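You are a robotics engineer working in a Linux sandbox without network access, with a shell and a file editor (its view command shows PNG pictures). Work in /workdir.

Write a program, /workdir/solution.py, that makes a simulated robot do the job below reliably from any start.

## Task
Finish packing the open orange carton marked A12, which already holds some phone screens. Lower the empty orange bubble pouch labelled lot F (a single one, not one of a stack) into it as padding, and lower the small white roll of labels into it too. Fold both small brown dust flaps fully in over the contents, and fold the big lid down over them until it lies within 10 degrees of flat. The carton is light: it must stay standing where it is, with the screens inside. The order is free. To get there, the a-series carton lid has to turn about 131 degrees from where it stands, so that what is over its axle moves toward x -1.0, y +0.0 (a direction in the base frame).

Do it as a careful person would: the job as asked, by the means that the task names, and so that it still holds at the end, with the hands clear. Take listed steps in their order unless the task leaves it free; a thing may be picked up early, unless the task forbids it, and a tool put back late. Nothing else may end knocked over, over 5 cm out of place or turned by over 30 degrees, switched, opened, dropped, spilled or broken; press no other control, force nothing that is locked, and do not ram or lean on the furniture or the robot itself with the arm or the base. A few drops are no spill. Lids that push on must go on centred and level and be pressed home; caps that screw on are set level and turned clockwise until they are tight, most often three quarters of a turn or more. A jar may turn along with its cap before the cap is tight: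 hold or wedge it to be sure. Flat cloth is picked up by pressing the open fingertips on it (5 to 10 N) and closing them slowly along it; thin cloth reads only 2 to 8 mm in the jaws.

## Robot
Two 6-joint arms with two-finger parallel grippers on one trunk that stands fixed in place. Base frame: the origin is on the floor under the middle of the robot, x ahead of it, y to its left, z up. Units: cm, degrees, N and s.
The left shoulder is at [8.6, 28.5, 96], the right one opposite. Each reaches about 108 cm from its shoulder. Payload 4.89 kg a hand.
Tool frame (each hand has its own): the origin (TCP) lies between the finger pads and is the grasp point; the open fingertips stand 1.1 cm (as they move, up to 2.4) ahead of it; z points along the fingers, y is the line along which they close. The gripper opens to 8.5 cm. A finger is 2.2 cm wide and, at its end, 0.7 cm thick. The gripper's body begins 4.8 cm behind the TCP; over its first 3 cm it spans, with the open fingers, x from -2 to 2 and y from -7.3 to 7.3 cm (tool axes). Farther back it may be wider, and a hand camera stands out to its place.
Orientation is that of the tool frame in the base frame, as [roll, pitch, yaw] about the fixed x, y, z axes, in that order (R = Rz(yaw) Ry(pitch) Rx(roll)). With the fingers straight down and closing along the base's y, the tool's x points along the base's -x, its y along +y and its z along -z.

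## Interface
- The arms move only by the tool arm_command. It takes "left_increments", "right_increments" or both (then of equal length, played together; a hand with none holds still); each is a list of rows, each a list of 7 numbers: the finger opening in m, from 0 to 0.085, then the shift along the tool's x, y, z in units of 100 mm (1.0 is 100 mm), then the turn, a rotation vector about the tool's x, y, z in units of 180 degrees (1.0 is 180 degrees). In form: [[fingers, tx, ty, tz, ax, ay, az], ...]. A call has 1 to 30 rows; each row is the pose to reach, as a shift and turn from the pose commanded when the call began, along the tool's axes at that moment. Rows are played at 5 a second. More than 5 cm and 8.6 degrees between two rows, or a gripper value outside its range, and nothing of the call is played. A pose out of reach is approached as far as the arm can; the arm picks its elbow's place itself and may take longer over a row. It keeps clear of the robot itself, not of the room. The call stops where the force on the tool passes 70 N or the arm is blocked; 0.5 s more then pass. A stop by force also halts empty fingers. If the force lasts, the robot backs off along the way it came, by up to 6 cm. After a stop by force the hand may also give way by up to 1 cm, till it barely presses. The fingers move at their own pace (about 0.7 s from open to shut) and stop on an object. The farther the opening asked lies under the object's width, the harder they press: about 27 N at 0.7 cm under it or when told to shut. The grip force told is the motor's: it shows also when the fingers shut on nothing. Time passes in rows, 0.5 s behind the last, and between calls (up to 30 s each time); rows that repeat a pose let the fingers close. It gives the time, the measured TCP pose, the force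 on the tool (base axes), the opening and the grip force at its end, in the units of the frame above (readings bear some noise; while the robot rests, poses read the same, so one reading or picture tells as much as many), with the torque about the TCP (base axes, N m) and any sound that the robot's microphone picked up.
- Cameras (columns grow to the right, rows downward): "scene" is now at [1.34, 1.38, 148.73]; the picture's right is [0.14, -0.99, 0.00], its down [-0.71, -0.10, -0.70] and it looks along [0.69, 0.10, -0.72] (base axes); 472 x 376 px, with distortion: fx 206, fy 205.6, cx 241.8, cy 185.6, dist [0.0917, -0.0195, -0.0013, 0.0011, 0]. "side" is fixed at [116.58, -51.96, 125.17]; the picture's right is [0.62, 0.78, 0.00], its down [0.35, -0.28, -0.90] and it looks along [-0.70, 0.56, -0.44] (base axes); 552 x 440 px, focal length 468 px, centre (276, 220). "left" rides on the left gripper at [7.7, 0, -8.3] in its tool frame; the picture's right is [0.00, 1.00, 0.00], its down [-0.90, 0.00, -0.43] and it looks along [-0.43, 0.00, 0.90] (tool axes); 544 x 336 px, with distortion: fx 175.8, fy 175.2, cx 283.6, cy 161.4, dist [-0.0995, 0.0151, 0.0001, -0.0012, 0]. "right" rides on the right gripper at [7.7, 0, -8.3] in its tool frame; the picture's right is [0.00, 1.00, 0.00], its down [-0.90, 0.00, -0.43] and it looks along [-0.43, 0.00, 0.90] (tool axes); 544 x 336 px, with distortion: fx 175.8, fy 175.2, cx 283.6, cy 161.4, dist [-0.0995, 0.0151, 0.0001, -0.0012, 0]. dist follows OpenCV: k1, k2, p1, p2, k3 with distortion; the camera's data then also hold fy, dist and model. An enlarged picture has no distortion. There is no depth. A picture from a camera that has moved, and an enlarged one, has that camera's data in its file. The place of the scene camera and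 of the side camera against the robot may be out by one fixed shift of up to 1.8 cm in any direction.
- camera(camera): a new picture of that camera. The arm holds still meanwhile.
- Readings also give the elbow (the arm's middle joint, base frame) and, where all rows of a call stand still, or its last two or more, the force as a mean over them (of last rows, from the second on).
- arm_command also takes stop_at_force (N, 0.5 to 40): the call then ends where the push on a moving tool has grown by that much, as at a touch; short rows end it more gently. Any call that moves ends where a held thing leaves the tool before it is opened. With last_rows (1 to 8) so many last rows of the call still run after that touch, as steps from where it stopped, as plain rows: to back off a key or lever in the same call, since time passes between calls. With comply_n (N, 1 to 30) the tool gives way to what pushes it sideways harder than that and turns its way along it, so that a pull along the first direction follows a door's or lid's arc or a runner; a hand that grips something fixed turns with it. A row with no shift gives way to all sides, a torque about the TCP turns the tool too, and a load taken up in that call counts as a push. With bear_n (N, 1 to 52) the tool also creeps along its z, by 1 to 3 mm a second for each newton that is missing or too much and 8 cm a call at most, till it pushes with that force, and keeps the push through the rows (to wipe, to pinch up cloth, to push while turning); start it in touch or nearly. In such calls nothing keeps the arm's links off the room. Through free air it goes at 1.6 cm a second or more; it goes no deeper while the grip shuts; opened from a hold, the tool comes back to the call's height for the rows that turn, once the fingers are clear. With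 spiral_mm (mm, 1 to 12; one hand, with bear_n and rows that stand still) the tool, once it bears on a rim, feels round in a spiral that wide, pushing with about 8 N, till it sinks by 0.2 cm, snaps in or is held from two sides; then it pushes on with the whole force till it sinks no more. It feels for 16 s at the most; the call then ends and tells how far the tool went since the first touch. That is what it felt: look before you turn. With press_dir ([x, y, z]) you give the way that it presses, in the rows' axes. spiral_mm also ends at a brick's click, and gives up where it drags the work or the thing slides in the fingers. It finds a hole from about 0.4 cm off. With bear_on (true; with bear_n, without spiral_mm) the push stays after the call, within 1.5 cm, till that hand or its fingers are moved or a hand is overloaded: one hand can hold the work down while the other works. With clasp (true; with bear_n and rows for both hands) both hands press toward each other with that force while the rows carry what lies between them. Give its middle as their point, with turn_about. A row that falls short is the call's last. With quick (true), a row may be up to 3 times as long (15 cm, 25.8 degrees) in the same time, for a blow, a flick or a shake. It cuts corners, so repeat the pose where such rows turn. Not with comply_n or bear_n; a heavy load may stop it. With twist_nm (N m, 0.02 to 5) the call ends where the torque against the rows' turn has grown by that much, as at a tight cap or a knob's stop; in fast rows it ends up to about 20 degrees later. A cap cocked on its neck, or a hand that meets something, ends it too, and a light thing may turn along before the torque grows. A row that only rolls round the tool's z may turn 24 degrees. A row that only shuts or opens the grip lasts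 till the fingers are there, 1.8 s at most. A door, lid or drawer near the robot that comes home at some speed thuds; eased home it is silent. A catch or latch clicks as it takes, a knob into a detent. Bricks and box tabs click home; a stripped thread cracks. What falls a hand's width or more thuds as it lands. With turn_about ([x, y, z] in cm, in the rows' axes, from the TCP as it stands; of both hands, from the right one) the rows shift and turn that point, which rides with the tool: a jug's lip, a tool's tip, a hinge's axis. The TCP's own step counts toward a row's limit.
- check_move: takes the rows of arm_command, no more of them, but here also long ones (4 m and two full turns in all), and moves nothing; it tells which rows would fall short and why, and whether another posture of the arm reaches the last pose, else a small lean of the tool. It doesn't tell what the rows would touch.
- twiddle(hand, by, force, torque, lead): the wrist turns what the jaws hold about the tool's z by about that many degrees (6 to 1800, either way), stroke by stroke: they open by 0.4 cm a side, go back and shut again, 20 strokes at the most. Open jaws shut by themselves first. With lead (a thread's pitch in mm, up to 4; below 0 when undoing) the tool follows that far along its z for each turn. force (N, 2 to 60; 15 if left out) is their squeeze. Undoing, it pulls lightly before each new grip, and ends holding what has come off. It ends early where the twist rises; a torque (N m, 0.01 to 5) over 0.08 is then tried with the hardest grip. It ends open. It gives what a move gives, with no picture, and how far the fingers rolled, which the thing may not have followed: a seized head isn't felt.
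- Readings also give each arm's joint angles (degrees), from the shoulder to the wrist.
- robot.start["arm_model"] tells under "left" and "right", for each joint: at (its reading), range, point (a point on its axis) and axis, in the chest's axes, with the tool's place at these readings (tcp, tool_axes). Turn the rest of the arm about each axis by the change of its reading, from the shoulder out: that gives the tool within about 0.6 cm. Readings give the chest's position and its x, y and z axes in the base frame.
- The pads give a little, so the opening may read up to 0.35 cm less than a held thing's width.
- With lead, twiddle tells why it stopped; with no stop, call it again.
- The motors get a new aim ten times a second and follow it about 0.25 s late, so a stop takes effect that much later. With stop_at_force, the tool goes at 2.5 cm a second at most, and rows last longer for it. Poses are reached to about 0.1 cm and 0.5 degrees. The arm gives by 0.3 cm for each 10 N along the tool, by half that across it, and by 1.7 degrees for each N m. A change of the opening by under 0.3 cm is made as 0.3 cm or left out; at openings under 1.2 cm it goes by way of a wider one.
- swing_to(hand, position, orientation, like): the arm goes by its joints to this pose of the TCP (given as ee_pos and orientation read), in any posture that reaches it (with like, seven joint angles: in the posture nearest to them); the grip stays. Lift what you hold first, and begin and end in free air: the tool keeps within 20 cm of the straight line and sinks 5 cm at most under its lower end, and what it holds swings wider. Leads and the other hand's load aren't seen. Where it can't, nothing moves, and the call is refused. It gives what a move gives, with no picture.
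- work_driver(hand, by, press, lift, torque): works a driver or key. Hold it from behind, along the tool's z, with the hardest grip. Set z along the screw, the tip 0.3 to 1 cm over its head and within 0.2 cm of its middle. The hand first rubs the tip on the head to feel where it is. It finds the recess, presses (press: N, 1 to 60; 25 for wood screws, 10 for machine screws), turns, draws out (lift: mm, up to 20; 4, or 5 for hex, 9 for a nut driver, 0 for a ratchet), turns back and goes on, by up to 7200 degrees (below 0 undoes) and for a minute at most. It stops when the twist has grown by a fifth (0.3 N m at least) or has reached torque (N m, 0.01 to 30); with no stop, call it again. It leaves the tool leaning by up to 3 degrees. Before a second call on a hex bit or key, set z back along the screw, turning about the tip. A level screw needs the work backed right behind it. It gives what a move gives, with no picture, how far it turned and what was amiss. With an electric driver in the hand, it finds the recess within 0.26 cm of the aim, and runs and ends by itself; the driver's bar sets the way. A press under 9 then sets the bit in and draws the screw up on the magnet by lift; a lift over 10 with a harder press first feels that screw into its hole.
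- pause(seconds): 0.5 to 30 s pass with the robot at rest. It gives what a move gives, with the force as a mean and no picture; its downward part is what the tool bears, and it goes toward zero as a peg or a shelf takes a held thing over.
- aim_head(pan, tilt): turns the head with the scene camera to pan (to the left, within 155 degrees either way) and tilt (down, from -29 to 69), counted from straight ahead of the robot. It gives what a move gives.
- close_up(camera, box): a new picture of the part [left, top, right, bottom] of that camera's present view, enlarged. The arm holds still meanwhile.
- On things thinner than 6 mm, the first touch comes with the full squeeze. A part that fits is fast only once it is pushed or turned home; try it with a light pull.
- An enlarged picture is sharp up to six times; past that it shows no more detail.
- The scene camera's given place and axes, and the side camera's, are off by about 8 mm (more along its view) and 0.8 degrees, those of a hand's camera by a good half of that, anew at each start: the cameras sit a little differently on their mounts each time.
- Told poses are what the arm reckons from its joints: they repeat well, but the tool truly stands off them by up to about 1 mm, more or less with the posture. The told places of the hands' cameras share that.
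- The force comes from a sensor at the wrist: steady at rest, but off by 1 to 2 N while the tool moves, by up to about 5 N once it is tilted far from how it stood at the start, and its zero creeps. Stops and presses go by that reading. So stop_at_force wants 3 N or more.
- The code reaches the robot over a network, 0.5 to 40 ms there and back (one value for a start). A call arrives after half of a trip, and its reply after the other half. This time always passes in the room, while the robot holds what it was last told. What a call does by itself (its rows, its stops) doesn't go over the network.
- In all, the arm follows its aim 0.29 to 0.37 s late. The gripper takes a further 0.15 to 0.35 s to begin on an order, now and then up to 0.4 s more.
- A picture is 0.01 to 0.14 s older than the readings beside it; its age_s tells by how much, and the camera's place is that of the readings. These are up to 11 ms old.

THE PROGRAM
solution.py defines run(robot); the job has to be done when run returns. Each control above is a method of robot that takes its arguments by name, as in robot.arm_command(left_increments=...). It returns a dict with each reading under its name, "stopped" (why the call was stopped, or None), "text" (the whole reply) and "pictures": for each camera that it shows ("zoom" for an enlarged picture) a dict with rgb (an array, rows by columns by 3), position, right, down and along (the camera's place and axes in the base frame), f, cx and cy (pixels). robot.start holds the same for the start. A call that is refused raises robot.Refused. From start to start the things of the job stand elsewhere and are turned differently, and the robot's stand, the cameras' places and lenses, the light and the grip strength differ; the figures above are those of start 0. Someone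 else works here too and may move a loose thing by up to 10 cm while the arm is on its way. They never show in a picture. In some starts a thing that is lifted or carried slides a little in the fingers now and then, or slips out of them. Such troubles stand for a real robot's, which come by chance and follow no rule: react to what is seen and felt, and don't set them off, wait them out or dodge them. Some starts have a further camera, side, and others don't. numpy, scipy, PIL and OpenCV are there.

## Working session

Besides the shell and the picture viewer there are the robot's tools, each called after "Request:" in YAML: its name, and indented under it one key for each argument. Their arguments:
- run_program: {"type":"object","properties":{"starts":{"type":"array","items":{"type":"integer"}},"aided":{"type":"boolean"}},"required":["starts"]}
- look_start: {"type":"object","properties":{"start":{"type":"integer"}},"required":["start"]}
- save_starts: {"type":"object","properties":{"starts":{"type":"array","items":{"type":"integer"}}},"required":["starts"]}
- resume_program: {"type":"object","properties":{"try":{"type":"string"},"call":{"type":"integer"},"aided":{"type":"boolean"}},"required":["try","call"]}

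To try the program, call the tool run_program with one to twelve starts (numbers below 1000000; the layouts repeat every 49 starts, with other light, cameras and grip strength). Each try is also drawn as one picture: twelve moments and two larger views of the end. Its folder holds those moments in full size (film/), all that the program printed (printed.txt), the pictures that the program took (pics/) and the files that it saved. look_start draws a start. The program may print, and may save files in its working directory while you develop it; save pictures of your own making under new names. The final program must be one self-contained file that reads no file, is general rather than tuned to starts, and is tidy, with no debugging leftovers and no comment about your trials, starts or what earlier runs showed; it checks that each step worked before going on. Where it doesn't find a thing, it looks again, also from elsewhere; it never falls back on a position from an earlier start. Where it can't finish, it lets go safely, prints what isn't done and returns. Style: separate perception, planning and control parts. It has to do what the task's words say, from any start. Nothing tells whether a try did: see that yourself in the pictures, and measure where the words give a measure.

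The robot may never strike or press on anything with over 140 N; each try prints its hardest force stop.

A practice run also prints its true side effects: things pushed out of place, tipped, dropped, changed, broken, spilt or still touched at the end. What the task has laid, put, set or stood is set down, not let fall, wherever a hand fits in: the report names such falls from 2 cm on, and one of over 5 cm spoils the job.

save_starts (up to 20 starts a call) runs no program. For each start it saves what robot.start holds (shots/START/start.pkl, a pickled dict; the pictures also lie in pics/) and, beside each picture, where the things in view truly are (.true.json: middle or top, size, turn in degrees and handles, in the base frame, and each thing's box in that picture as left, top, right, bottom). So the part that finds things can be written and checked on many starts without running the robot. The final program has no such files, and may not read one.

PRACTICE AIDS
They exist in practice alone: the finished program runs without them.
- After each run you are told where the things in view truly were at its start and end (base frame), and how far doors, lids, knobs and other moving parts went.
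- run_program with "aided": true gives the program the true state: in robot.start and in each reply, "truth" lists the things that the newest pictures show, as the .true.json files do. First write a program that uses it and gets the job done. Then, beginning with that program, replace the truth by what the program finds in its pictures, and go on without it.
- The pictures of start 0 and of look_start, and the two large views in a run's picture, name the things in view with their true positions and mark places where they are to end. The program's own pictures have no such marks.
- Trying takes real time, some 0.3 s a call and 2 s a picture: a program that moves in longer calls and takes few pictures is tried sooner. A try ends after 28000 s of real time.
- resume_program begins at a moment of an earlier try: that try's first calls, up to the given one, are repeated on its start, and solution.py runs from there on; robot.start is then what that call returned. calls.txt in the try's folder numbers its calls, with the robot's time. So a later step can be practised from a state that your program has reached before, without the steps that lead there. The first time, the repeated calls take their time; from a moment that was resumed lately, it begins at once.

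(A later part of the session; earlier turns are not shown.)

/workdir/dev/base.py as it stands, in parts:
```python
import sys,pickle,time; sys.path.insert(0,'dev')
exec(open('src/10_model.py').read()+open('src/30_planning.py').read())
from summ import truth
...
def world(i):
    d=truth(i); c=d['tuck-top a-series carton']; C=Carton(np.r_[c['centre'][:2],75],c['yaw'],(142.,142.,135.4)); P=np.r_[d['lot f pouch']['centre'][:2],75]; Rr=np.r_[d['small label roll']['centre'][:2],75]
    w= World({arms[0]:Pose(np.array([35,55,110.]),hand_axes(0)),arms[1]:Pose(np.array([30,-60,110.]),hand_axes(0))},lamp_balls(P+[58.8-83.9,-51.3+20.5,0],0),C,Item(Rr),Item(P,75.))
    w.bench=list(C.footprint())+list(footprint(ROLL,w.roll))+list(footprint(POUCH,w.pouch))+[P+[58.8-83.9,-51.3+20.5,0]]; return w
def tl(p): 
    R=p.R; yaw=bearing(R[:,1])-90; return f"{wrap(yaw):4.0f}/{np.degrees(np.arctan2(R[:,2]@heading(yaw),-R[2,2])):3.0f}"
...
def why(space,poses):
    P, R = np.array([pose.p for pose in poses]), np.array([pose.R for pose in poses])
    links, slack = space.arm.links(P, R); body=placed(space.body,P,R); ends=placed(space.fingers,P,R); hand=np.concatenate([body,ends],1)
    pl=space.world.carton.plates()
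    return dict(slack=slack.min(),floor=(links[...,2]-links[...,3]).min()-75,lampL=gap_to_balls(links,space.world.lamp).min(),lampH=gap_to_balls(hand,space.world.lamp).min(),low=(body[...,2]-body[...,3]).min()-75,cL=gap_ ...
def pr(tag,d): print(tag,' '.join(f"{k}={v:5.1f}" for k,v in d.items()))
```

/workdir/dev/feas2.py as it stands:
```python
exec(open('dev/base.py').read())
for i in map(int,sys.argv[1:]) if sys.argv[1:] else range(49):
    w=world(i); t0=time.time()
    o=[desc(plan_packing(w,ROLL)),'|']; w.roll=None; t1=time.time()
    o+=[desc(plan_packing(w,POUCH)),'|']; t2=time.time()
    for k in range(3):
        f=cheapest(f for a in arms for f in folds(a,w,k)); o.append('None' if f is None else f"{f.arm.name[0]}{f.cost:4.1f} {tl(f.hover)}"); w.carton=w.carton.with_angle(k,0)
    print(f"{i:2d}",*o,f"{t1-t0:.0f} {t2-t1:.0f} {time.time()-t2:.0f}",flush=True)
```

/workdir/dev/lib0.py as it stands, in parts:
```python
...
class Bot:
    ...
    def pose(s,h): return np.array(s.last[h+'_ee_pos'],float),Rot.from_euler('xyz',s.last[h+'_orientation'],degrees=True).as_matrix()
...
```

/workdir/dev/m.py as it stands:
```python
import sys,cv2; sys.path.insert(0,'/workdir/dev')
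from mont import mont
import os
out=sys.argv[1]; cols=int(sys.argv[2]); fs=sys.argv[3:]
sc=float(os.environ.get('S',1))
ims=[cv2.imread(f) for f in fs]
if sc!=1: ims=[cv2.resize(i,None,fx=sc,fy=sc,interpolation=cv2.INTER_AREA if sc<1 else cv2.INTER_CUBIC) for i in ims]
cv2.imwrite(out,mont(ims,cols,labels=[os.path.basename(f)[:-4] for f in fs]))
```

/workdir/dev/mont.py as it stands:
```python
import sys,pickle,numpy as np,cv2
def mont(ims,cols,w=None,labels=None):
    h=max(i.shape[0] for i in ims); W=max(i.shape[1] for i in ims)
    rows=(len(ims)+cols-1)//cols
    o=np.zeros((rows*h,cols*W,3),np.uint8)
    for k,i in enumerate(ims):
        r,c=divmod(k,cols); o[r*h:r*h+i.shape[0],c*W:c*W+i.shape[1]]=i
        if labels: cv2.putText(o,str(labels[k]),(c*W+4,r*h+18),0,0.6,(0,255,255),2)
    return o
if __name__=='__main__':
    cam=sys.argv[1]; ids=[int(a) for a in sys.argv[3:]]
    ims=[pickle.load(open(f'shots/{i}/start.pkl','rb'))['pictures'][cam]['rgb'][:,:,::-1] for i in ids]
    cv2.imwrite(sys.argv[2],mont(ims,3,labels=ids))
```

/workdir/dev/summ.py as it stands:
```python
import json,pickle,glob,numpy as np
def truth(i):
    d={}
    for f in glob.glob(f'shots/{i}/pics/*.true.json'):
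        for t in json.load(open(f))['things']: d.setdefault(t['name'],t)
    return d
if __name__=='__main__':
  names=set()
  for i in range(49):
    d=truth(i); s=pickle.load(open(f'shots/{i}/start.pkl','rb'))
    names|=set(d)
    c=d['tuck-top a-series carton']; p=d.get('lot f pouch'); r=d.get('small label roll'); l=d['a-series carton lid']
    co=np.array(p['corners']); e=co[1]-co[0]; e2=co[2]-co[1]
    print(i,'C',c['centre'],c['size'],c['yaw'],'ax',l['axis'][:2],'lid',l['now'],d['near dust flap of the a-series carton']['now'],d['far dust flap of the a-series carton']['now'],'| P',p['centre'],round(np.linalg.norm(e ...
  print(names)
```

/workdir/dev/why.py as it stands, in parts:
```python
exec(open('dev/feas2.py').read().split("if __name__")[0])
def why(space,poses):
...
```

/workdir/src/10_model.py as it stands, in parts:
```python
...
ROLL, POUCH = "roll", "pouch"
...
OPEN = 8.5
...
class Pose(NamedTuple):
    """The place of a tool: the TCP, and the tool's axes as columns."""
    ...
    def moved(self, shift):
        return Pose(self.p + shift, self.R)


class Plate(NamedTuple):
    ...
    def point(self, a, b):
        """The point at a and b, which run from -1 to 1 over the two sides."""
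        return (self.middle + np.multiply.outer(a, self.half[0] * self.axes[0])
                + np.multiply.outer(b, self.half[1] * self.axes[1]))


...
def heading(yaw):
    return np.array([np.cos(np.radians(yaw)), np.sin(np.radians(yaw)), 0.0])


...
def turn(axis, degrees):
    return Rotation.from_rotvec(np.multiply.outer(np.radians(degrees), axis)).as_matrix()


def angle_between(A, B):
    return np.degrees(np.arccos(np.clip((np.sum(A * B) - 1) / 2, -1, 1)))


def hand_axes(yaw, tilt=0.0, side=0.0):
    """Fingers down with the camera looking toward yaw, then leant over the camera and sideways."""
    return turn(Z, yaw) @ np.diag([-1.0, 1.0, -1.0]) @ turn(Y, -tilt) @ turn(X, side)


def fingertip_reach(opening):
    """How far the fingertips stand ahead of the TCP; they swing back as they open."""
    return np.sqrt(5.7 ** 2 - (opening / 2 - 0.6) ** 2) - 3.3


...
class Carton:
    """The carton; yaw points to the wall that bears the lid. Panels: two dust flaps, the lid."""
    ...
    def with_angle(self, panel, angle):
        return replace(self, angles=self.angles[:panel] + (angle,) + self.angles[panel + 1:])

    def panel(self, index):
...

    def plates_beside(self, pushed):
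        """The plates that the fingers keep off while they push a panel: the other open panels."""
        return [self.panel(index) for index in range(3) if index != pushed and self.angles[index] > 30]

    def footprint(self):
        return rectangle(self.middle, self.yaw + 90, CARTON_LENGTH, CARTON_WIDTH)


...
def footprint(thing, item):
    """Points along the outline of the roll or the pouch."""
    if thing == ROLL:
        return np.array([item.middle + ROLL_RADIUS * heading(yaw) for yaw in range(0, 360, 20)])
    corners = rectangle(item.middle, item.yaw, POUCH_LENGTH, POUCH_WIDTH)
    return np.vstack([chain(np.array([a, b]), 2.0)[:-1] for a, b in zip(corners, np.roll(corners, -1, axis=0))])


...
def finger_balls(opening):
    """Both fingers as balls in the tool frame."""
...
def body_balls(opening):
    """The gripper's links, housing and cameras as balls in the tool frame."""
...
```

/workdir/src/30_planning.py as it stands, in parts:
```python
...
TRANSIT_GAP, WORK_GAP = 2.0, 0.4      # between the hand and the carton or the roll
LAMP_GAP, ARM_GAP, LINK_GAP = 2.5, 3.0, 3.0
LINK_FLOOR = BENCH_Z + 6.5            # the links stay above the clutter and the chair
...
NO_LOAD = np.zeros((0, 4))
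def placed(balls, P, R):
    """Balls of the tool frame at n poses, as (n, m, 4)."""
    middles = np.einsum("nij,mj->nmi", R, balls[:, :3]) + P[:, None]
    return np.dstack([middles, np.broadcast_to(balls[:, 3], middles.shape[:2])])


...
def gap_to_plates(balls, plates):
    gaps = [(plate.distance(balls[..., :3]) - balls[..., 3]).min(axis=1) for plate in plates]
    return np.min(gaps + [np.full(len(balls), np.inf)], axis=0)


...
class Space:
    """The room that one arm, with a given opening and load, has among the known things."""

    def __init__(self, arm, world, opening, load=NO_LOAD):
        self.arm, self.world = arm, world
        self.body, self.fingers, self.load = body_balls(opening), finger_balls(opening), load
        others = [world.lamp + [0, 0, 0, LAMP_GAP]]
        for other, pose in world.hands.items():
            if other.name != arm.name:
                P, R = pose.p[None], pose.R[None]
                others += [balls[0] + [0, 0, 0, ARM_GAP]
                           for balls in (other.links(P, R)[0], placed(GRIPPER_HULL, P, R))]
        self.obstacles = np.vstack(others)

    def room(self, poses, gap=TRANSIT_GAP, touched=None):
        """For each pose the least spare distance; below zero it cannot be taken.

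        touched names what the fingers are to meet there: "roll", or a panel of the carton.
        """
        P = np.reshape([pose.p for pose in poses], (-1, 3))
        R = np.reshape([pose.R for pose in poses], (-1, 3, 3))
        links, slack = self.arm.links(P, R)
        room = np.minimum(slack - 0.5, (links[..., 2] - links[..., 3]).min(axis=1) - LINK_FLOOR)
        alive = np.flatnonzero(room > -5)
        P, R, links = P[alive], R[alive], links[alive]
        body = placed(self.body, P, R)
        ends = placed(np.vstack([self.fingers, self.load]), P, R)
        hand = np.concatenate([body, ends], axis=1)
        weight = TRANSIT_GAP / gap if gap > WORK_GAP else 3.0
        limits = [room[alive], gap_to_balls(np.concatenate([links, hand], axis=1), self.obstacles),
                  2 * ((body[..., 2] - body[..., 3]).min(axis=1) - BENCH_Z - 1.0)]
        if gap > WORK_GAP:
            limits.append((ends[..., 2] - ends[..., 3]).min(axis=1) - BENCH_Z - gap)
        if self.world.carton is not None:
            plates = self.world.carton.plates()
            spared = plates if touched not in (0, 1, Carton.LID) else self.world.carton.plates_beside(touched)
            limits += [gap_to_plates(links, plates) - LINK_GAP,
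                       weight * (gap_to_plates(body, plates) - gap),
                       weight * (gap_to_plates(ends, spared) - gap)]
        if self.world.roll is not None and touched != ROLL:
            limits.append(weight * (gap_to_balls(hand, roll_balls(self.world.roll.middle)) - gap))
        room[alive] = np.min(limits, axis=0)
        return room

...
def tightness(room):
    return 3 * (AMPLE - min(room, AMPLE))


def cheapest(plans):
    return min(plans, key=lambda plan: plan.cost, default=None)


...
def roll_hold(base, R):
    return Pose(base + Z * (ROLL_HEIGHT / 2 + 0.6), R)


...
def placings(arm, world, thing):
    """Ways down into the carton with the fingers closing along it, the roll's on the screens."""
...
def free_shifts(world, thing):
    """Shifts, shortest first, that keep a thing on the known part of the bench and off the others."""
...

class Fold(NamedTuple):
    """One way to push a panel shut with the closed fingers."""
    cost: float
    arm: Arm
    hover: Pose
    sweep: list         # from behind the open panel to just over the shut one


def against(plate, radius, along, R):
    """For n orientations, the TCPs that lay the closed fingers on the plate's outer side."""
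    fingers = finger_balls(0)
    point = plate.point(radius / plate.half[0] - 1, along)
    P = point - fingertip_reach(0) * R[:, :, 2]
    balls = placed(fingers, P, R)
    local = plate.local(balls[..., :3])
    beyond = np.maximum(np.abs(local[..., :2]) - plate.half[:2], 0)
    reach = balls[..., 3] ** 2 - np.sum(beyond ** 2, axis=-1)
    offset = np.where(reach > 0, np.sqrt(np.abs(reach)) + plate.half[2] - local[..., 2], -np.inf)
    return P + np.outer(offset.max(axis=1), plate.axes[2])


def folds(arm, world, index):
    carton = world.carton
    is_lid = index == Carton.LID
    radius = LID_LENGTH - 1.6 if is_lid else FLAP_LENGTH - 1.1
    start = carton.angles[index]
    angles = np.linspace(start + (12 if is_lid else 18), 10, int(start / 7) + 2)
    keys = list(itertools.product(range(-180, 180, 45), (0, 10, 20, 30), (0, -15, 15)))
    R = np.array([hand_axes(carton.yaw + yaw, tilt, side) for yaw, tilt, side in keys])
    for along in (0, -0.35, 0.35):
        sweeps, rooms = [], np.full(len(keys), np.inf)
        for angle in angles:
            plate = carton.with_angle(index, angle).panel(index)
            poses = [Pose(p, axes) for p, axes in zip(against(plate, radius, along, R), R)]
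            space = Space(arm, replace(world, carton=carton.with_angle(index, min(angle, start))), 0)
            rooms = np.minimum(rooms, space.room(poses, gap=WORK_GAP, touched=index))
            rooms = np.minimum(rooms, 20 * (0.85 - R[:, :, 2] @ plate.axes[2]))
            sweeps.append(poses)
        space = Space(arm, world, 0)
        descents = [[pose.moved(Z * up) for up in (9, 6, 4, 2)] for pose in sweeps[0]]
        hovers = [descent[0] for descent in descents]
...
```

```bash
cd /workdir && python3 - <<'E'
s=open('src/30_planning.py').read()
a=s.index('def against(')
s=s[:a]+'''def against(carton, index, along, R):
    """For n orientations, the poses that lay the closed fingers on a panel's outer side, near its tip."""
    plate = carton.panel(index)
    if carton.angles[index] > 90:       # it leans out, and the fingers meet its edge as if it stood up
        upright = carton.with_angle(index, 90).panel(index)
        plate = upright._replace(middle=upright.middle + plate.point(1, 0) - upright.point(1, 0))
    overlap = 1.5 if index == Carton.LID else 1.2
    P = plate.point(1 - overlap / plate.half[0], along) - fingertip_reach(0) * R[:, :, 2]
    balls = placed(finger_balls(0), P, R)
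    local = plate.local(balls[..., :3])
    reach = balls[..., 3] ** 2 - np.sum(np.maximum(np.abs(local[..., :2]) - plate.half[:2], 0) ** 2, axis=-1)
    offset = np.where(reach > 0, np.sqrt(np.abs(reach)) + plate.half[2] - local[..., 2], -np.inf).max(axis=1)
    return [Pose(p + shift * plate.axes[2], axes) for p, shift, axes in zip(P, offset, R)]


def folds(arm, world, index):
    carton = world.carton
    start = carton.angles[index]
    angles = np.linspace(start, 12, int(abs(start - 12) / 8) + 2)
    keys = list(itertools.product(range(-180, 180, 45), (0, 10, 20, 30), (0, -15, 15)))
    R = np.array([hand_axes(carton.yaw + yaw, tilt, side) for yaw, tilt, side in keys])
    back = 2.0 * carton.with_angle(index, min(start, 90)).panel(index).axes[2]
    for along in (0, -0.35, 0.35):
        descents = [[pose.moved(back + Z * up) for up in (8, 5, 2, 0)] for pose in against(carton, index, along, R)]
        rooms = Space(arm, world, 0).rooms(descents)
        rooms = np.minimum(rooms, 20 * (0.92 - R[:, :, 2] @ carton.panel(index).axes[2]))
        alive = np.flatnonzero(rooms >= 0)
        sweeps = []
        for angle in angles:
            turned = carton.with_angle(index, angle)
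            sweeps.append(against(turned, index, along, R[alive]))
            room = Space(arm, replace(world, carton=turned), 0).room(sweeps[-1], WORK_GAP, index)
            rooms[alive] = np.minimum(rooms[alive], room)
        for i, *sweep in zip(alive, *sweeps):
            (yaw, tilt, side), hover = keys[i], descents[i][0]
            if rooms[i] >= 0:
                cost = (tightness(rooms[i]) + 0.05 * (tilt + abs(side)) + 6 * abs(along) + (yaw % 90 != 0)
                        + 0.01 * angle_between(world.hands[arm].R, hover.R))
                yield Fold(cost, arm, hover, [descents[i][-1]] + sweep)
'''
open('src/30_planning.py','w').write(s)
E
cat > /tmp/w2.py <<'E'
exec(open('dev/base.py').read())
for i in (35,44):
    w=world(i); c=w.carton
    for thing in(ROLL,POUCH):
      for a in arms:
        ps=sorted(placings(a,w,thing),key=lambda p:p.cost)[:6]
        print(i,thing,a.name,[f"{p.cost:.1f} {tl(p.lowering[-1])} {np.degrees(np.arcsin(p.lowering[-1].R[2,1])):3.0f}" for p in ps])
      if thing==POUCH: w.roll=None
      print([tuple(s[:2].astype(int).tolist()) for s in free_shifts(w,thing)])
for i in (0,9,35,44,45,7):
    w=world(i); w.roll=None; o=[]
    for k in range(3):
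        f=cheapest(f for a in arms for f in folds(a,w,k)); o.append('None' if f is None else f"{f.arm.name[0]}{f.cost:4.1f} {tl(f.hover)} {f.hover.p}"); w.carton=w.carton.with_angle(k,0)
    print(i,o)
w=world(35)
for t in (0,5,10):
  for side in (-5,-10,-15,-20,5,10,15,20):
    g=roll_hold(w.carton.middle+Z*1.5,hand_axes(90,t,side))
    for a in arms: pr(f"{a.name} {t} {side}",why(Space(a,w,8.5),[g.moved(Z*k) for k in range(0,13)]))
E
python3 /tmp/w2.py
```

```text
35 roll left []
35 roll right []
[(0, -3), (0, 3), (3, 0), (3, -3), (3, 3), (0, -6), (6, 0), (3, -6), (3, 6), (6, -3), (6, 3), (6, -6), (6, 6), (0, -9), (3, -9), (3, 9), (6, -9), (6, 9), (0, -12), (3, -12), (9, -9), (6, -12), (0, -15), (-3, -18)]
35 pouch left ['1.0   92/-10 -10', '1.5   93/-11 -15', '1.5   91/ -5 -15', '1.5   90/ -0 -15', '1.5   91/-15  -5', '2.0   92/-10 -10']
35 pouch right ['1.4   91/-15  -5', '1.5   93/-11 -15', '1.5   91/ -5 -15', '1.6   92/-10 -10', '2.0   92/-10 -10', '2.2   93/-15 -10']
[(-3, -3), (-6, -3), (-6, -6), (-9, -3), (-9, -6), (-12, -3), (-12, -6), (-12, -9), (-15, -3), (-15, -6), (-15, -9), (-18, -6), (-15, -12), (-18, -9), (-18, -12)]
44 roll left ['0.0 -180/  5   0', '1.5 -179/ 10   5', '1.7 -180/  5   5', '2.5  180/  5  -5', '2.5  180/  5  -5', '2.7 -180/  5   5']
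44 roll right ['6.4 -179/  5  10', '6.6 -179/  5  15', '6.7 -180/  0   0', '7.4 -180/ -0   5', '8.1 -180/  5   5', '8.4 -180/ -0   5']
[(-3, 0), (0, -3), (3, 0), (-3, -3), (0, -6), (-3, -6), (0, -9), (-3, -9), (0, -12), (-3, -12), (3, -12), (-6, -12), (0, -15), (-3, -15), (-6, -15), (-3, -18), (-6, -18), (-6, -21)]
44 pouch left ['0.0 -180/-10   0', '0.0 -180/ -5   0', '0.0 -180/  0   0', '0.0 -180/  5   0', '0.1    0/ -5   0', '0.5  179/-10   5']
44 pouch right ['0.0 -180/-10   0', '0.5  179/-10   5', '0.5  180/ -5   5', '0.8 -180/-15   0', '1.0  178/-10  10', '1.0 -180/-10   0']
[(-3, -3)]
0 ['l 0.0    0/  0 [68.9 -3.6 97.2]', 'l 0.0    0/  0 [68.9 29.2 97.2]', 'l 0.0    0/  0 [ 84.2  12.8 101.3]']
9 ['l 1.2    0/ 20 [ 79.2 -11.4  97.1]', 'l 0.0    0/  0 [80.  21.4 97.2]', 'None']
35 ['None', 'l 0.0    0/  0 [ 66.6 -10.2  97.2]', 'l 1.4   -3/ 11 [ 82.4   5.6 101.2]']
44 ['l 0.0    0/  0 [76.  10.2 97.2]', 'r 3.6   42/ 11 [ 75.3 -22.6  97.1]', 'l 0.0    0/  0 [ 60.7  -6.2 101.3]']
45 ['l 0.0    1/  0 [76.9 32.3 97.2]', 'l 0.0    1/  0 [77.5 -0.5 97.2]', 'l 0.0    1/  0 [ 61.9  15.6 101.3]']
7 ['l 3.3    0/  0 [89.4  9.7 97.1]', 'l 0.0    0/  0 [57.   9.1 97.2]', 'l 0.9  -90/  0 [ 73.2  24.4 101.3]']
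left 0 -5 slack= -4.3 floor= 15.0 lampL= 15.5 lampH= 18.2 low=  6.2 cL=  5.4 cB=  0.7 cF=  3.6
right 0 -5 slack=  5.0 floor= 15.0 lampL= -0.5 lampH= 18.2 low=  6.2 cL=  6.9 cB=  0.7 cF=  3.6
left 0 -10 slack= -6.2 floor= 15.0 lampL= 16.3 lampH= 18.6 low=  5.7 cL=  5.9 cB=  0.6 cF=  3.5
right 0 -10 slack=  2.9 floor= 15.0 lampL= -0.5 lampH= 18.6 low=  5.7 cL=  6.8 cB=  0.6 cF=  3.5
left 0 -15 slack= -8.2 floor= 15.0 lampL= 17.2 lampH= 19.1 low=  5.2 cL=  6.3 cB=  0.2 cF=  3.4
right 0 -15 slack=  0.7 floor= 15.0 lampL= -0.2 lampH= 19.1 low=  5.2 cL=  6.6 cB=  0.2 cF=  3.4
left 0 -20 slack=-10.1 floor= 15.0 lampL= 18.1 lampH= 19.6 low=  4.6 cL=  5.8 cB= -0.5 cF=  3.3
right 0 -20 slack= -1.4 floor= 15.0 lampL= -0.1 lampH= 19.6 low=  4.6 cL=  5.8 cB= -0.5 cF=  3.3
left 0 5 slack= -0.5 floor= 15.0 lampL= 14.9 lampH= 17.7 low=  6.2 cL=  3.9 cB=  0.7 cF=  3.6
right 0 5 slack=  9.3 floor= 15.0 lampL=  1.1 lampH= 17.7 low=  6.2 cL=  6.9 cB=  0.7 cF=  3.6
left 0 10 slack=  1.3 floor= 15.0 lampL= 15.0 lampH= 17.5 low=  5.7 cL=  2.9 cB=  0.6 cF=  3.5
right 0 10 slack= 11.3 floor= 15.0 lampL=  2.3 lampH= 17.5 low=  5.7 cL=  6.8 cB=  0.6 cF=  3.5
left 0 15 slack=  3.1 floor= 15.0 lampL= 15.4 lampH= 17.4 low=  5.2 cL=  1.9 cB=  0.2 cF=  3.4
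right 0 15 slack= 12.0 floor= 15.0 lampL=  3.5 lampH= 17.4 low=  5.2 cL=  6.6 cB=  0.2 cF=  3.4
left 0 20 slack=  4.7 floor= 15.0 lampL= 16.1 lampH= 17.4 low=  4.6 cL=  1.4 cB= -0.5 cF=  3.3
right 0 20 slack= 11.9 floor= 15.0 lampL=  5.0 lampH= 17.4 low=  4.6 cL=  5.8 cB= -0.5 cF=  3.3
left 5 -5 slack= -5.6 floor= 15.0 lampL= 13.4 lampH= 18.1 low=  6.1 cL=  5.7 cB=  1.4 cF=  3.6
right 5 -5 slack=  5.9 floor= 15.0 lampL= -2.0 lampH= 18.1 low=  6.1 cL=  7.1 cB=  1.4 cF=  3.6
left 5 -10 slack= -7.5 floor= 15.0 lampL= 14.2 lampH= 18.5 low=  5.6 cL=  6.2 cB=  0.8 cF=  3.5
right 5 -10 slack=  3.7 floor= 15.0 lampL= -1.8 lampH= 18.5 low=  5.6 cL=  7.0 cB=  0.8 cF=  3.5
left 5 -15 slack= -9.4 floor= 15.0 lampL= 15.4 lampH= 19.0 low=  5.1 cL=  6.5 cB=  0.2 cF=  3.4
right 5 -15 slack=  1.5 floor= 15.0 lampL= -1.7 lampH= 19.0 low=  5.1 cL=  6.7 cB=  0.2 cF=  3.4
left 5 -20 slack=-11.3 floor= 15.0 lampL= 16.3 lampH= 19.6 low=  4.6 cL=  5.7 cB= -0.5 cF=  3.3
right 5 -20 slack= -0.7 floor= 15.0 lampL= -1.5 lampH= 19.6 low=  4.6 cL=  5.7 cB= -0.5 cF=  3.3
left 5 5 slack= -1.8 floor= 15.0 lampL= 12.7 lampH= 17.5 low=  6.1 cL=  4.2 cB=  1.4 cF=  3.6
right 5 5 slack= 10.1 floor= 15.0 lampL= -0.2 lampH= 17.5 low=  6.1 cL=  7.1 cB=  1.4 cF=  3.6
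left 5 10 slack=  0.1 floor= 15.0 lampL= 12.8 lampH= 17.4 low=  5.6 cL=  3.1 cB=  0.8 cF=  3.5
right 5 10 slack= 12.0 floor= 15.0 lampL=  1.0 lampH= 17.4 low=  5.6 cL=  7.0 cB=  0.8 cF=  3.5
left 5 15 slack=  1.9 floor= 15.0 lampL= 13.3 lampH= 17.3 low=  5.1 cL=  2.1 cB=  0.2 cF=  3.4
right 5 15 slack= 12.0 floor= 15.0 lampL=  2.5 lampH= 17.3 low=  5.1 cL=  6.7 cB=  0.2 cF=  3.4
left 5 20 slack=  3.6 floor= 15.0 lampL= 14.1 lampH= 17.3 low=  4.6 cL=  1.1 cB= -0.5 cF=  3.3
right 5 20 slack= 12.0 floor= 15.0 lampL=  4.0 lampH= 17.3 low=  4.6 cL=  5.7 cB= -0.5 cF=  3.3
left 10 -5 slack= -6.8 floor= 15.0 lampL= 11.4 lampH= 18.2 low=  6.0 cL=  5.6 cB=  1.4 cF=  3.4
right 10 -5 slack=  6.7 floor= 15.0 lampL= -3.4 lampH= 18.2 low=  6.0 cL=  6.6 cB=  1.4 cF=  3.4
left 10 -10 slack= -8.7 floor= 15.0 lampL= 12.3 lampH= 18.6 low=  5.5 cL=  6.1 cB=  0.8 cF=  3.3
right 10 -10 slack=  4.5 floor= 15.0 lampL= -2.7 lampH= 18.6 low=  5.5 cL=  6.4 cB=  0.8 cF=  3.3
left 10 -15 slack=-10.6 floor= 15.0 lampL= 13.6 lampH= 19.1 low=  5.0 cL=  6.1 cB=  0.1 cF=  3.3
right 10 -15 slack=  2.3 floor= 15.0 lampL= -3.1 lampH= 19.1 low=  5.0 cL=  6.1 cB=  0.1 cF=  3.3
left 10 -20 slack=-12.5 floor= 15.0 lampL= 14.6 lampH= 19.7 low=  4.5 cL=  5.6 cB= -0.5 cF=  3.2
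right 10 -20 slack=  0.1 floor= 15.0 lampL= -2.8 lampH= 19.7 low=  4.5 cL=  5.6 cB= -0.5 cF=  3.2
left 10 5 slack= -3.0 floor= 15.0 lampL= 10.5 lampH= 17.6 low=  6.0 cL=  4.2 cB=  1.4 cF=  3.4
right 10 5 slack= 10.9 floor= 15.0 lampL= -1.4 lampH= 17.6 low=  6.0 cL=  6.6 cB=  1.4 cF=  3.4
left 10 10 slack= -1.1 floor= 15.0 lampL= 10.7 lampH= 17.4 low=  5.5 cL=  3.1 cB=  0.8 cF=  3.3
right 10 10 slack= 11.8 floor= 15.0 lampL=  0.1 lampH= 17.4 low=  5.5 cL=  6.4 cB=  0.8 cF=  3.3
left 10 15 slack=  0.7 floor= 15.0 lampL= 11.3 lampH= 17.4 low=  5.0 cL=  2.0 cB=  0.1 cF=  3.3
right 10 15 slack= 11.9 floor= 15.0 lampL=  1.7 lampH= 17.4 low=  5.0 cL=  6.1 cB=  0.1 cF=  3.3
left 10 20 slack=  2.4 floor= 15.0 lampL= 12.2 lampH= 17.4 low=  4.5 cL=  0.7 cB= -0.5 cF=  3.2
right 10 20 slack= 11.9 floor= 15.0 lampL=  3.3 lampH= 17.4 low=  4.5 cL=  5.6 cB= -0.5 cF=  3.2
```

```bash
cd /workdir && python3 - <<'E'
s=open('src/30_planning.py').read()
a=s.index('class Fold(NamedTuple)')
s=s[:a]+'''class Fold(NamedTuple):
    """One way to push a panel shut with a finger."""
    cost: float
    arm: Arm
    opening: float
    hover: Pose
    sweep: list         # from behind the open panel to just over the shut one


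def against(carton, index, along, finger, R):
    """For n orientations, the poses that lay a finger (balls) on a panel's outer side, near its tip."""
    plate = carton.panel(index)
    if carton.angles[index] > 90:       # it leans out, and the finger meets its edge as if it stood up
        upright = carton.with_angle(index, 90).panel(index)
        plate = upright._replace(middle=upright.middle + plate.point(1, 0) - upright.point(1, 0))
    overlap = 1.5 if index == Carton.LID else 1.2
    tip = np.array([0, finger[:, 1].mean(), (finger[:, 2] + finger[:, 3]).max()])
    P = plate.point(1 - overlap / plate.half[0], along) - R @ tip
    balls = placed(finger, P, R)
    local = plate.local(balls[..., :3])
    reach = balls[..., 3] ** 2 - np.sum(np.maximum(np.abs(local[..., :2]) - plate.half[:2], 0) ** 2, axis=-1)
    offset = np.where(reach > 0, np.sqrt(np.abs(reach)) + plate.half[2] - local[..., 2], -np.inf).max(axis=1)
    return [Pose(p + shift * plate.axes[2], axes) for p, shift, axes in zip(P, offset, R)]


def folds(arm, world, index, along, side):
    """Pushes with the shut fingers (side 0) or, to reach farther, with one of the open ones."""
    carton, start = world.carton, world.carton.angles[index]
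    opening = OPEN * abs(side)
    fingers = finger_balls(opening)
    finger, idle = fingers[fingers[:, 1] * side >= 0], fingers[fingers[:, 1] * side < 0]
    leans = [(0, 0)] + list(itertools.product((12, 24, 36), range(0, 360, 30)))
    keys = list(itertools.product(range(0, 360, 45), leans))
    R = np.array([turn(heading(toward), lean) @ hand_axes(carton.yaw + yaw) for yaw, (lean, toward) in keys])
    back = 1.5 * carton.with_angle(index, min(start, 90)).panel(index).axes[2]
    descents = [[pose.moved(back + Z * up) for up in (6.5, 4, 2, 0)]
                for pose in against(carton, index, along, finger, R)]
    rooms = Space(arm, world, opening).rooms(descents)
    rooms = np.minimum(rooms, 20 * (0.92 - R[:, :, 2] @ carton.panel(index).axes[2]))
    sweeps = [descent[-1:] for descent in descents]
    for angle in np.linspace(start, 12, int(abs(start - 12) / 8) + 2):
        alive, turned = np.flatnonzero(rooms >= 0), carton.with_angle(index, angle)
        poses = against(turned, index, along, finger, R[alive])
        space = Space(arm, replace(world, carton=turned), opening, touching=finger)
        rooms[alive] = np.minimum(rooms[alive], space.room(poses, WORK_GAP))
        for i, pose in zip(alive, poses):
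            sweeps[i].append(pose)
    for (yaw, (lean, _)), room, descent, sweep in zip(keys, rooms, descents, sweeps):
        if room >= 0:
            cost = (tightness(room) + 0.05 * lean + (yaw % 90 != 0) + 6 * abs(along) + 3 * abs(side)
                    + 0.01 * angle_between(world.hands[arm].R, descent[0].R))
            yield Fold(cost, arm, opening, descent[0], sweep)


def plan_fold(world, index):
    best = None
    for side, along in itertools.product((0, 1, -1), (0, -0.35, 0.35)):
        for arm in world.hands:
            if best is None or best.cost > 6 * abs(along) + 3 * abs(side) + 1:
                best = cheapest([*folds(arm, world, index, along, side), *[best] * bool(best)])
    return best
'''
s=s.replace("finger, idle = fingers[fingers[:, 1] * side >= 0], fingers[fingers[:, 1] * side < 0]","finger, idle = fingers[fingers[:, 1] * side >= 0], fingers[fingers[:, 1] * side < 0]")
s=s.replace('''        space = Space(arm, replace(world, carton=turned), opening, touching=finger)
''','''        space = Space(arm, replace(world, carton=turned), opening, fingers=idle)
''')
s=s.replace('''    def __init__(self, arm, world, opening, load=NO_LOAD):
        self.arm, self.world = arm, world
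        self.body, self.fingers, self.load = body_balls(opening), finger_balls(opening), load
''','''    def __init__(self, arm, world, opening, load=NO_LOAD, fingers=None):
        self.arm, self.world, self.body, self.load = arm, world, body_balls(opening), load
        self.fingers = finger_balls(opening) if fingers is None else fingers
''')
s=s.replace('''            spared = plates if touched not in (0, 1, Carton.LID) else self.world.carton.plates_beside(touched)
            limits += [gap_to_plates(links, plates) - LINK_GAP,
                       weight * (gap_to_plates(body, plates) - gap),
                       weight * (gap_to_plates(ends, spared) - gap)]
''','''            limits += [gap_to_plates(links, plates) - LINK_GAP, weight * (gap_to_plates(hand, plates) - gap)]
''')
s=s.replace("LINK_GAP = 2.5, 3.0, 3.0","LINK_GAP = 2.5, 3.0, 1.5")
s=s.replace('''        touched names what the fingers are to meet there: "roll", or a panel of the carton.
''','''        touched names a thing that the fingers are to meet there.
''')
open('src/30_planning.py','w').write(s)
m=open('src/10_model.py').read()
a=m.index('    def plates_beside'); b=m.index('    def footprint(self)')
open('src/10_model.py','w').write(m[:a]+m[b:])
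f=open('dev/feas2.py').read()
f=f.replace("f=cheapest(f for a in arms for f in folds(a,w,k))","f=plan_fold(w,k)").replace("{tl(f.hover)}\"","{tl(f.hover)}/{np.degrees(np.arcsin(f.hover.R[2,1])):3.0f} w{f.opening:.0f}\"")
open('dev/feas2.py','w').write(f)
E
export OMP_NUM_THREADS=1; (python3 dev/feas2.py 0 1 4 7 9 8 > /tmp/a.txt &  python3 dev/feas2.py  29 35 44 45 46 > /tmp/b.txt; wait); cat /tmp/a.txt /tmp/b.txt
```

```text
 0 l 0.0  -40/ 10>   0/ 10/  0 | [slide r 2.2  -60/ 40 [-3.  3.]] l 0.1  -15/ 20>   0/ 20/  0 | l 0.0    0/  0/  0 w0 l 0.0    0/  0/  0 w0 l 0.0    0/  0/  0 w0 1 1 2
 1 [slide l 2.1  -90/ 10 [-3. -3.]] r 0.2   40/ 10>   0/ 10/  0 | [slide r 2.2  -60/-50 [-3.  0.]] l 0.2  -15/ 20>   0/ 20/  0 | l 0.0    0/  0/  0 w0 l 0.0    0/  0/  0 w0 l 0.0    0/  0/  0 w0 5 1 2
 4 l 0.0  -20/ 10>   0/ 10/  0 | [slide r 1.2  -30/ 40 [-9.  6.]] r 0.1  -15/ 20>   0/ 20/  0 | l 0.7    0/ 12/ -0 w0 l 0.0    0/  0/  0 w0 l 6.1   91/ -6/-10 w8 1 2 3
 7 l 0.0  -40/ 10>  90/ 10/  0 | l 1.2  -15/ 25>  90/ 25/  0 | l 1.4    0/  0/-24 w0 l 0.0    0/  0/  0 w0 l 0.7    1/ -6/-10 w0 1 1 2
 9 r 0.3   20/ 15>   0/ 15/  0 | [slide r 1.2  -30/ 40 [-9.  6.]] r 0.1  -15/ 20>   0/ 20/  0 | l 0.7    0/ 12/ -0 w0 l 0.0    0/  0/  0 w0 l 6.1   91/ -6/-10 w8 1 2 3
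 8 r 3.1  -20/ 20>   0/ 15/  0 | [slide r 2.1  -30/ 40 [-6.  6.]] l 0.0  -15/ 20>   0/ 20/  0 | l 0.7    0/ 12/ -0 w0 l 0.0    0/  0/  0 w0 l 5.0   91/-10/ -6 w8 1 1 2
29 r 0.0    0/ 10>   0/ 10/  0 | [slide r 1.3  -30/ 40 [-3.  3.]] l 0.0  -15/ 20>   0/ 20/  0 | l 0.0    0/  0/  0 w0 l 0.0    0/  0/  0 w0 l 2.0    0/ -0/-12 w0 1 1 2
35 l19.3  -40/ 20>  89/  5/-15 | [slide r 4.1  -30/ 40 [-15.  -3.]] r 1.5  165/-15>  91/-15/ -5 | None l 0.0    0/  0/  0 w0 l 1.4    0/  0/-24 w0 1 1 2
44 r15.4   40/ 20>-175/ 21/ 14 | NONE | l 0.0    0/  0/  0 w0 r 2.1  -90/  0/ 24 w0 l 0.0    0/  0/  0 w0 4 1 1
45 l 3.5  -40/  5>-179/  5/  0 | [slide r 2.0  120/-50 [-9.  0.]] l 1.0  165/-20>   1/-20/  0 | l 0.0    1/  0/  0 w0 l 0.0    1/  0/  0 w0 l 0.0    1/  0/  0 w0 1 3 2
46 l 0.1  -20/ 10>   0/ 10/  0 | [slide r 2.5  -60/ 40 [-6.  0.]] l 0.0  -15/ 20>   0/ 20/  0 | l 0.0    0/  0/  0 w0 l 0.0    0/  0/  0 w0 l 5.0   91/-10/ -6 w8 1 1 2
```

```bash
cd /workdir && cat > /tmp/w2.py <<'E'
exec(open('dev/base.py').read())
w=world(35); w.roll=None; carton=w.carton; index=0; res=[]
for arm in arms:
 for side in (0,1,-1):
  for along in (0,-0.35,0.35,-0.6,0.6):
    opening = OPEN * abs(side); fingers = finger_balls(opening); finger = fingers[fingers[:, 1] * side >= 0]
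    leans = [(0, 0)] + list(itertools.product((12, 24, 36,48,60), range(0, 360, 30)))
    keys = list(itertools.product(range(0, 360, 45), leans))
    R = np.array([turn(heading(toward), lean) @ hand_axes(carton.yaw + yaw) for yaw, (lean, toward) in keys])
    back = 1.5 * carton.with_angle(index, 90).panel(index).axes[2]
    ps=against(carton, index, along, finger, R); sp=Space(arm,w,opening)
    r=np.minimum(sp.room([p.moved(back) for p in ps],WORK_GAP),sp.room([p.moved(back+Z*5) for p in ps],WORK_GAP)); c=R[:, :, 2] @ carton.panel(index).axes[2]
    for k,p,ri,ci in zip(keys,ps,r,c):
        res.append((ri,ci,arm,side,along,k,p.moved(back),opening))
for lim in(0.92,0.97,1.1):
  print(lim)
  for ri,ci,arm,side,along,k,p,o in sorted([r for r in res if r[1]<lim],key=lambda r:-r[0])[:8]:
    pr(f"{ri:.1f} c={ci:.2f} {arm.name} s{side} a{along} {k} z={p.R[:,2]}",why(Space(arm,w,o),[p,p.moved(Z*5)]))
E
python3 /tmp/w2.py
```

```text
0.92
0.6 c=0.90 right s-1 a0.6 (0, (12, 270)) z=[ 0.2 -0.  -1. ] slack=  1.4 floor= 15.0 lampL=  3.1 lampH= 22.7 low= 13.5 cL=  8.6 cB=  2.6 cF=  1.1
0.6 c=0.76 right s1 a-0.6 (225, (48, 210)) z=[ 0.4 -0.6 -0.7] slack=  1.1 floor= 15.0 lampL= 11.0 lampH= 23.8 low= 12.2 cL=  3.8 cB=  0.7 cF=  1.3
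0.6 c=0.76 right s-1 a-0.6 (45, (48, 210)) z=[ 0.4 -0.6 -0.7] slack=  1.1 floor= 15.0 lampL= 11.0 lampH= 23.8 low= 13.6 cL=  3.8 cB=  1.2 cF=  1.3
0.5 c=0.82 right s-1 a-0.6 (0, (36, 210)) z=[ 0.3 -0.5 -0.8] slack=  1.0 floor= 15.0 lampL=  9.8 lampH= 21.4 low= 11.5 cL=  3.8 cB=  1.9 cF=  0.6
0.5 c=0.86 right s1 a-0.6 (90, (60, 300)) z=[ 0.7  0.4 -0.5] slack=  3.2 floor= 12.2 lampL=  3.0 lampH= 19.7 low= 12.5 cL=  3.7 cB=  0.7 cF=  1.5
0.5 c=0.86 right s-1 a-0.6 (270, (60, 300)) z=[ 0.7  0.4 -0.5] slack= 10.0 floor= 12.2 lampL=  3.0 lampH= 19.7 low= 11.2 cL=  3.7 cB=  0.7 cF=  1.5
0.4 c=0.86 right s1 a-0.35 (90, (60, 300)) z=[ 0.7  0.4 -0.5] slack=  3.3 floor= 12.2 lampL=  3.7 lampH= 20.5 low= 12.5 cL=  2.9 cB=  0.5 cF=  1.5
0.4 c=0.86 right s-1 a-0.35 (270, (60, 300)) z=[ 0.7  0.4 -0.5] slack=  9.6 floor= 12.2 lampL=  3.7 lampH= 20.5 low= 11.2 cL=  2.9 cB=  0.5 cF=  1.5
0.97
3.1 c=0.94 right s-1 a0 (0, (24, 240)) z=[ 0.4 -0.2 -0.9] slack=  3.8 floor= 15.0 lampL=  6.2 lampH= 21.5 low= 11.6 cL=  6.7 cB=  2.4 cF=  1.4
2.7 c=0.95 right s1 a-0.35 (225, (36, 240)) z=[ 0.5 -0.3 -0.8] slack=  6.6 floor= 15.0 lampL=  5.6 lampH= 21.6 low= 12.9 cL=  8.8 cB=  1.6 cF=  1.3
2.7 c=0.95 right s-1 a-0.35 (45, (36, 240)) z=[ 0.5 -0.3 -0.8] slack=  6.6 floor= 15.0 lampL=  5.6 lampH= 21.6 low= 12.9 cL=  8.8 cB=  1.6 cF=  1.3
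2.7 c=0.94 right s-1 a0.35 (0, (24, 240)) z=[ 0.4 -0.2 -0.9] slack=  3.2 floor= 15.0 lampL=  7.4 lampH= 22.5 low= 11.6 cL=  5.6 cB=  1.3 cF=  1.4
2.6 c=0.95 right s-1 a-0.35 (0, (36, 240)) z=[ 0.5 -0.3 -0.8] slack=  6.7 floor= 15.0 lampL=  8.7 lampH= 21.2 low=  9.2 cL=  5.2 cB=  1.5 cF=  1.3
2.5 c=0.94 right s-1 a-0.35 (0, (24, 240)) z=[ 0.4 -0.2 -0.9] slack=  4.5 floor= 15.0 lampL=  5.0 lampH= 20.5 low= 11.6 cL=  7.9 cB=  2.4 cF=  1.4
2.4 c=0.95 right s1 a-0.6 (225, (36, 240)) z=[ 0.5 -0.3 -0.8] slack=  7.0 floor= 15.0 lampL=  4.9 lampH= 20.8 low= 12.9 cL=  9.0 cB=  1.6 cF=  1.3
2.4 c=0.95 right s-1 a-0.6 (45, (36, 240)) z=[ 0.5 -0.3 -0.8] slack=  7.0 floor= 15.0 lampL=  4.9 lampH= 20.8 low= 12.9 cL=  9.0 cB=  1.6 cF=  1.3
1.1
3.1 c=0.94 right s-1 a0 (0, (24, 240)) z=[ 0.4 -0.2 -0.9] slack=  3.8 floor= 15.0 lampL=  6.2 lampH= 21.5 low= 11.6 cL=  6.7 cB=  2.4 cF=  1.4
2.7 c=0.95 right s1 a-0.35 (225, (36, 240)) z=[ 0.5 -0.3 -0.8] slack=  6.6 floor= 15.0 lampL=  5.6 lampH= 21.6 low= 12.9 cL=  8.8 cB=  1.6 cF=  1.3
2.7 c=0.95 right s-1 a-0.35 (45, (36, 240)) z=[ 0.5 -0.3 -0.8] slack=  6.6 floor= 15.0 lampL=  5.6 lampH= 21.6 low= 12.9 cL=  8.8 cB=  1.6 cF=  1.3
2.7 c=0.94 right s-1 a0.35 (0, (24, 240)) z=[ 0.4 -0.2 -0.9] slack=  3.2 floor= 15.0 lampL=  7.4 lampH= 22.5 low= 11.6 cL=  5.6 cB=  1.3 cF=  1.4
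2.6 c=0.95 right s-1 a-0.35 (0, (36, 240)) z=[ 0.5 -0.3 -0.8] slack=  6.7 floor= 15.0 lampL=  8.7 lampH= 21.2 low=  9.2 cL=  5.2 cB=  1.5 cF=  1.3
2.5 c=0.94 right s-1 a-0.35 (0, (24, 240)) z=[ 0.4 -0.2 -0.9] slack=  4.5 floor= 15.0 lampL=  5.0 lampH= 20.5 low= 11.6 cL=  7.9 cB=  2.4 cF=  1.4
2.5 c=1.00 right s0 a0.6 (270, (36, 270)) z=[ 0.6 -0.  -0.8] slack=  4.8 floor= 15.0 lampL=  5.7 lampH= 23.8 low= 14.4 cL=  7.8 cB=  1.4 cF=  1.2
2.5 c=1.00 right s-1 a-0.35 (270, (36, 270)) z=[ 0.6 -0.  -0.8] slack=  4.1 floor= 15.0 lampL=  6.3 lampH= 24.9 low= 13.9 cL=  6.8 cB=  1.2 cF=  1.2
```

```bash
cd /workdir && cat dev/e5.py dev/e6.py; S=0.9 python3 dev/m.py v/a.png 3 runs/009_start0/l?.png runs/008_start0/l?.png
```

```text
def run(robot):
    b=Bot(robot)
    def zb(cam,c,pts,name):
        uv=project(c,np.array(pts,float)); lo=uv.min(0)-12; hi=uv.max(0)+12; H,W=c['rgb'].shape[:2]
        save(name,b.zoom(cam,[max(0,lo[0]),max(0,lo[1]),min(W,hi[0]),min(H,hi[1])]))
    def look(cpos,tgt):
        a=np.array(tgt,float)-cpos; a/=np.linalg.norm(a); r=np.cross(a,Z); r/=np.linalg.norm(r); r=-r; d=np.cross(a,r)
        M=np.array([[0,1,0],[-.903,0,-.43],[-.43,0,.903]])
        R=np.c_[r,d,a]@M; return np.array(cpos)-R@[7.7,0,-8.3],R
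    b.go('right',[45,-70,105],down(0))
    for k,(cp) in enumerate([(35,-5,110),(55,10,108),(80,10,112)]):
        p,R=look(np.array(cp,float),(68,-38,108))
        b.go('left',p,R); b.show('left'); c=b.pic('left'); save(f'l{k}',c); zb('left',c,[[58,-54,74],[70,-30,113]],f'la{k}'); zb('left',c,[[66,-40,104],[84,-36,135],[76,-22,122]],f'lb{k}')
    b.go('left',[60,30,110],down(-20))
    for k,p in enumerate([(55,25,105),(50,-5,105)]):
        b.go('left',p,down(-20));  save(f'ch{k}',b.pic('left'))
def run(robot):
    b=Bot(robot)
    b.go('left',[60,25,115],down(0))
    c=b.pic('right'); save('f0',b.zoom('right',[150,150,420,316]))
    b.go('right',[50,-20,105],down(-90))
    # left camera looks horizontally at the right hand
    def look(cpos,tgt):
        a=np.array(tgt,float)-cpos; a/=np.linalg.norm(a); r=np.cross(a,Z); r/=np.linalg.norm(r); r=-r; d=np.cross(a,r)
        M=np.array([[0,1,0],[-.903,0,-.43],[-.43,0,.903]])
        R=np.c_[r,d,a]@M; return np.array(cpos)-R@[7.7,0,-8.3],R
    p,R=look(np.array([50,20,110.]),(50,-20,110)); b.go('left',p,R)
    for k,(g,yaw) in enumerate([(8.5,-90),(4,-90),(0,-90),(0,0)]):
        b.go('right',R=down(yaw)); b.fingers('right',g); b.show('right')
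        z=b.zoom_at('left',[50,-20,111],11); z['hand']=b.pose('right'); save(f'g{k}',z)
```

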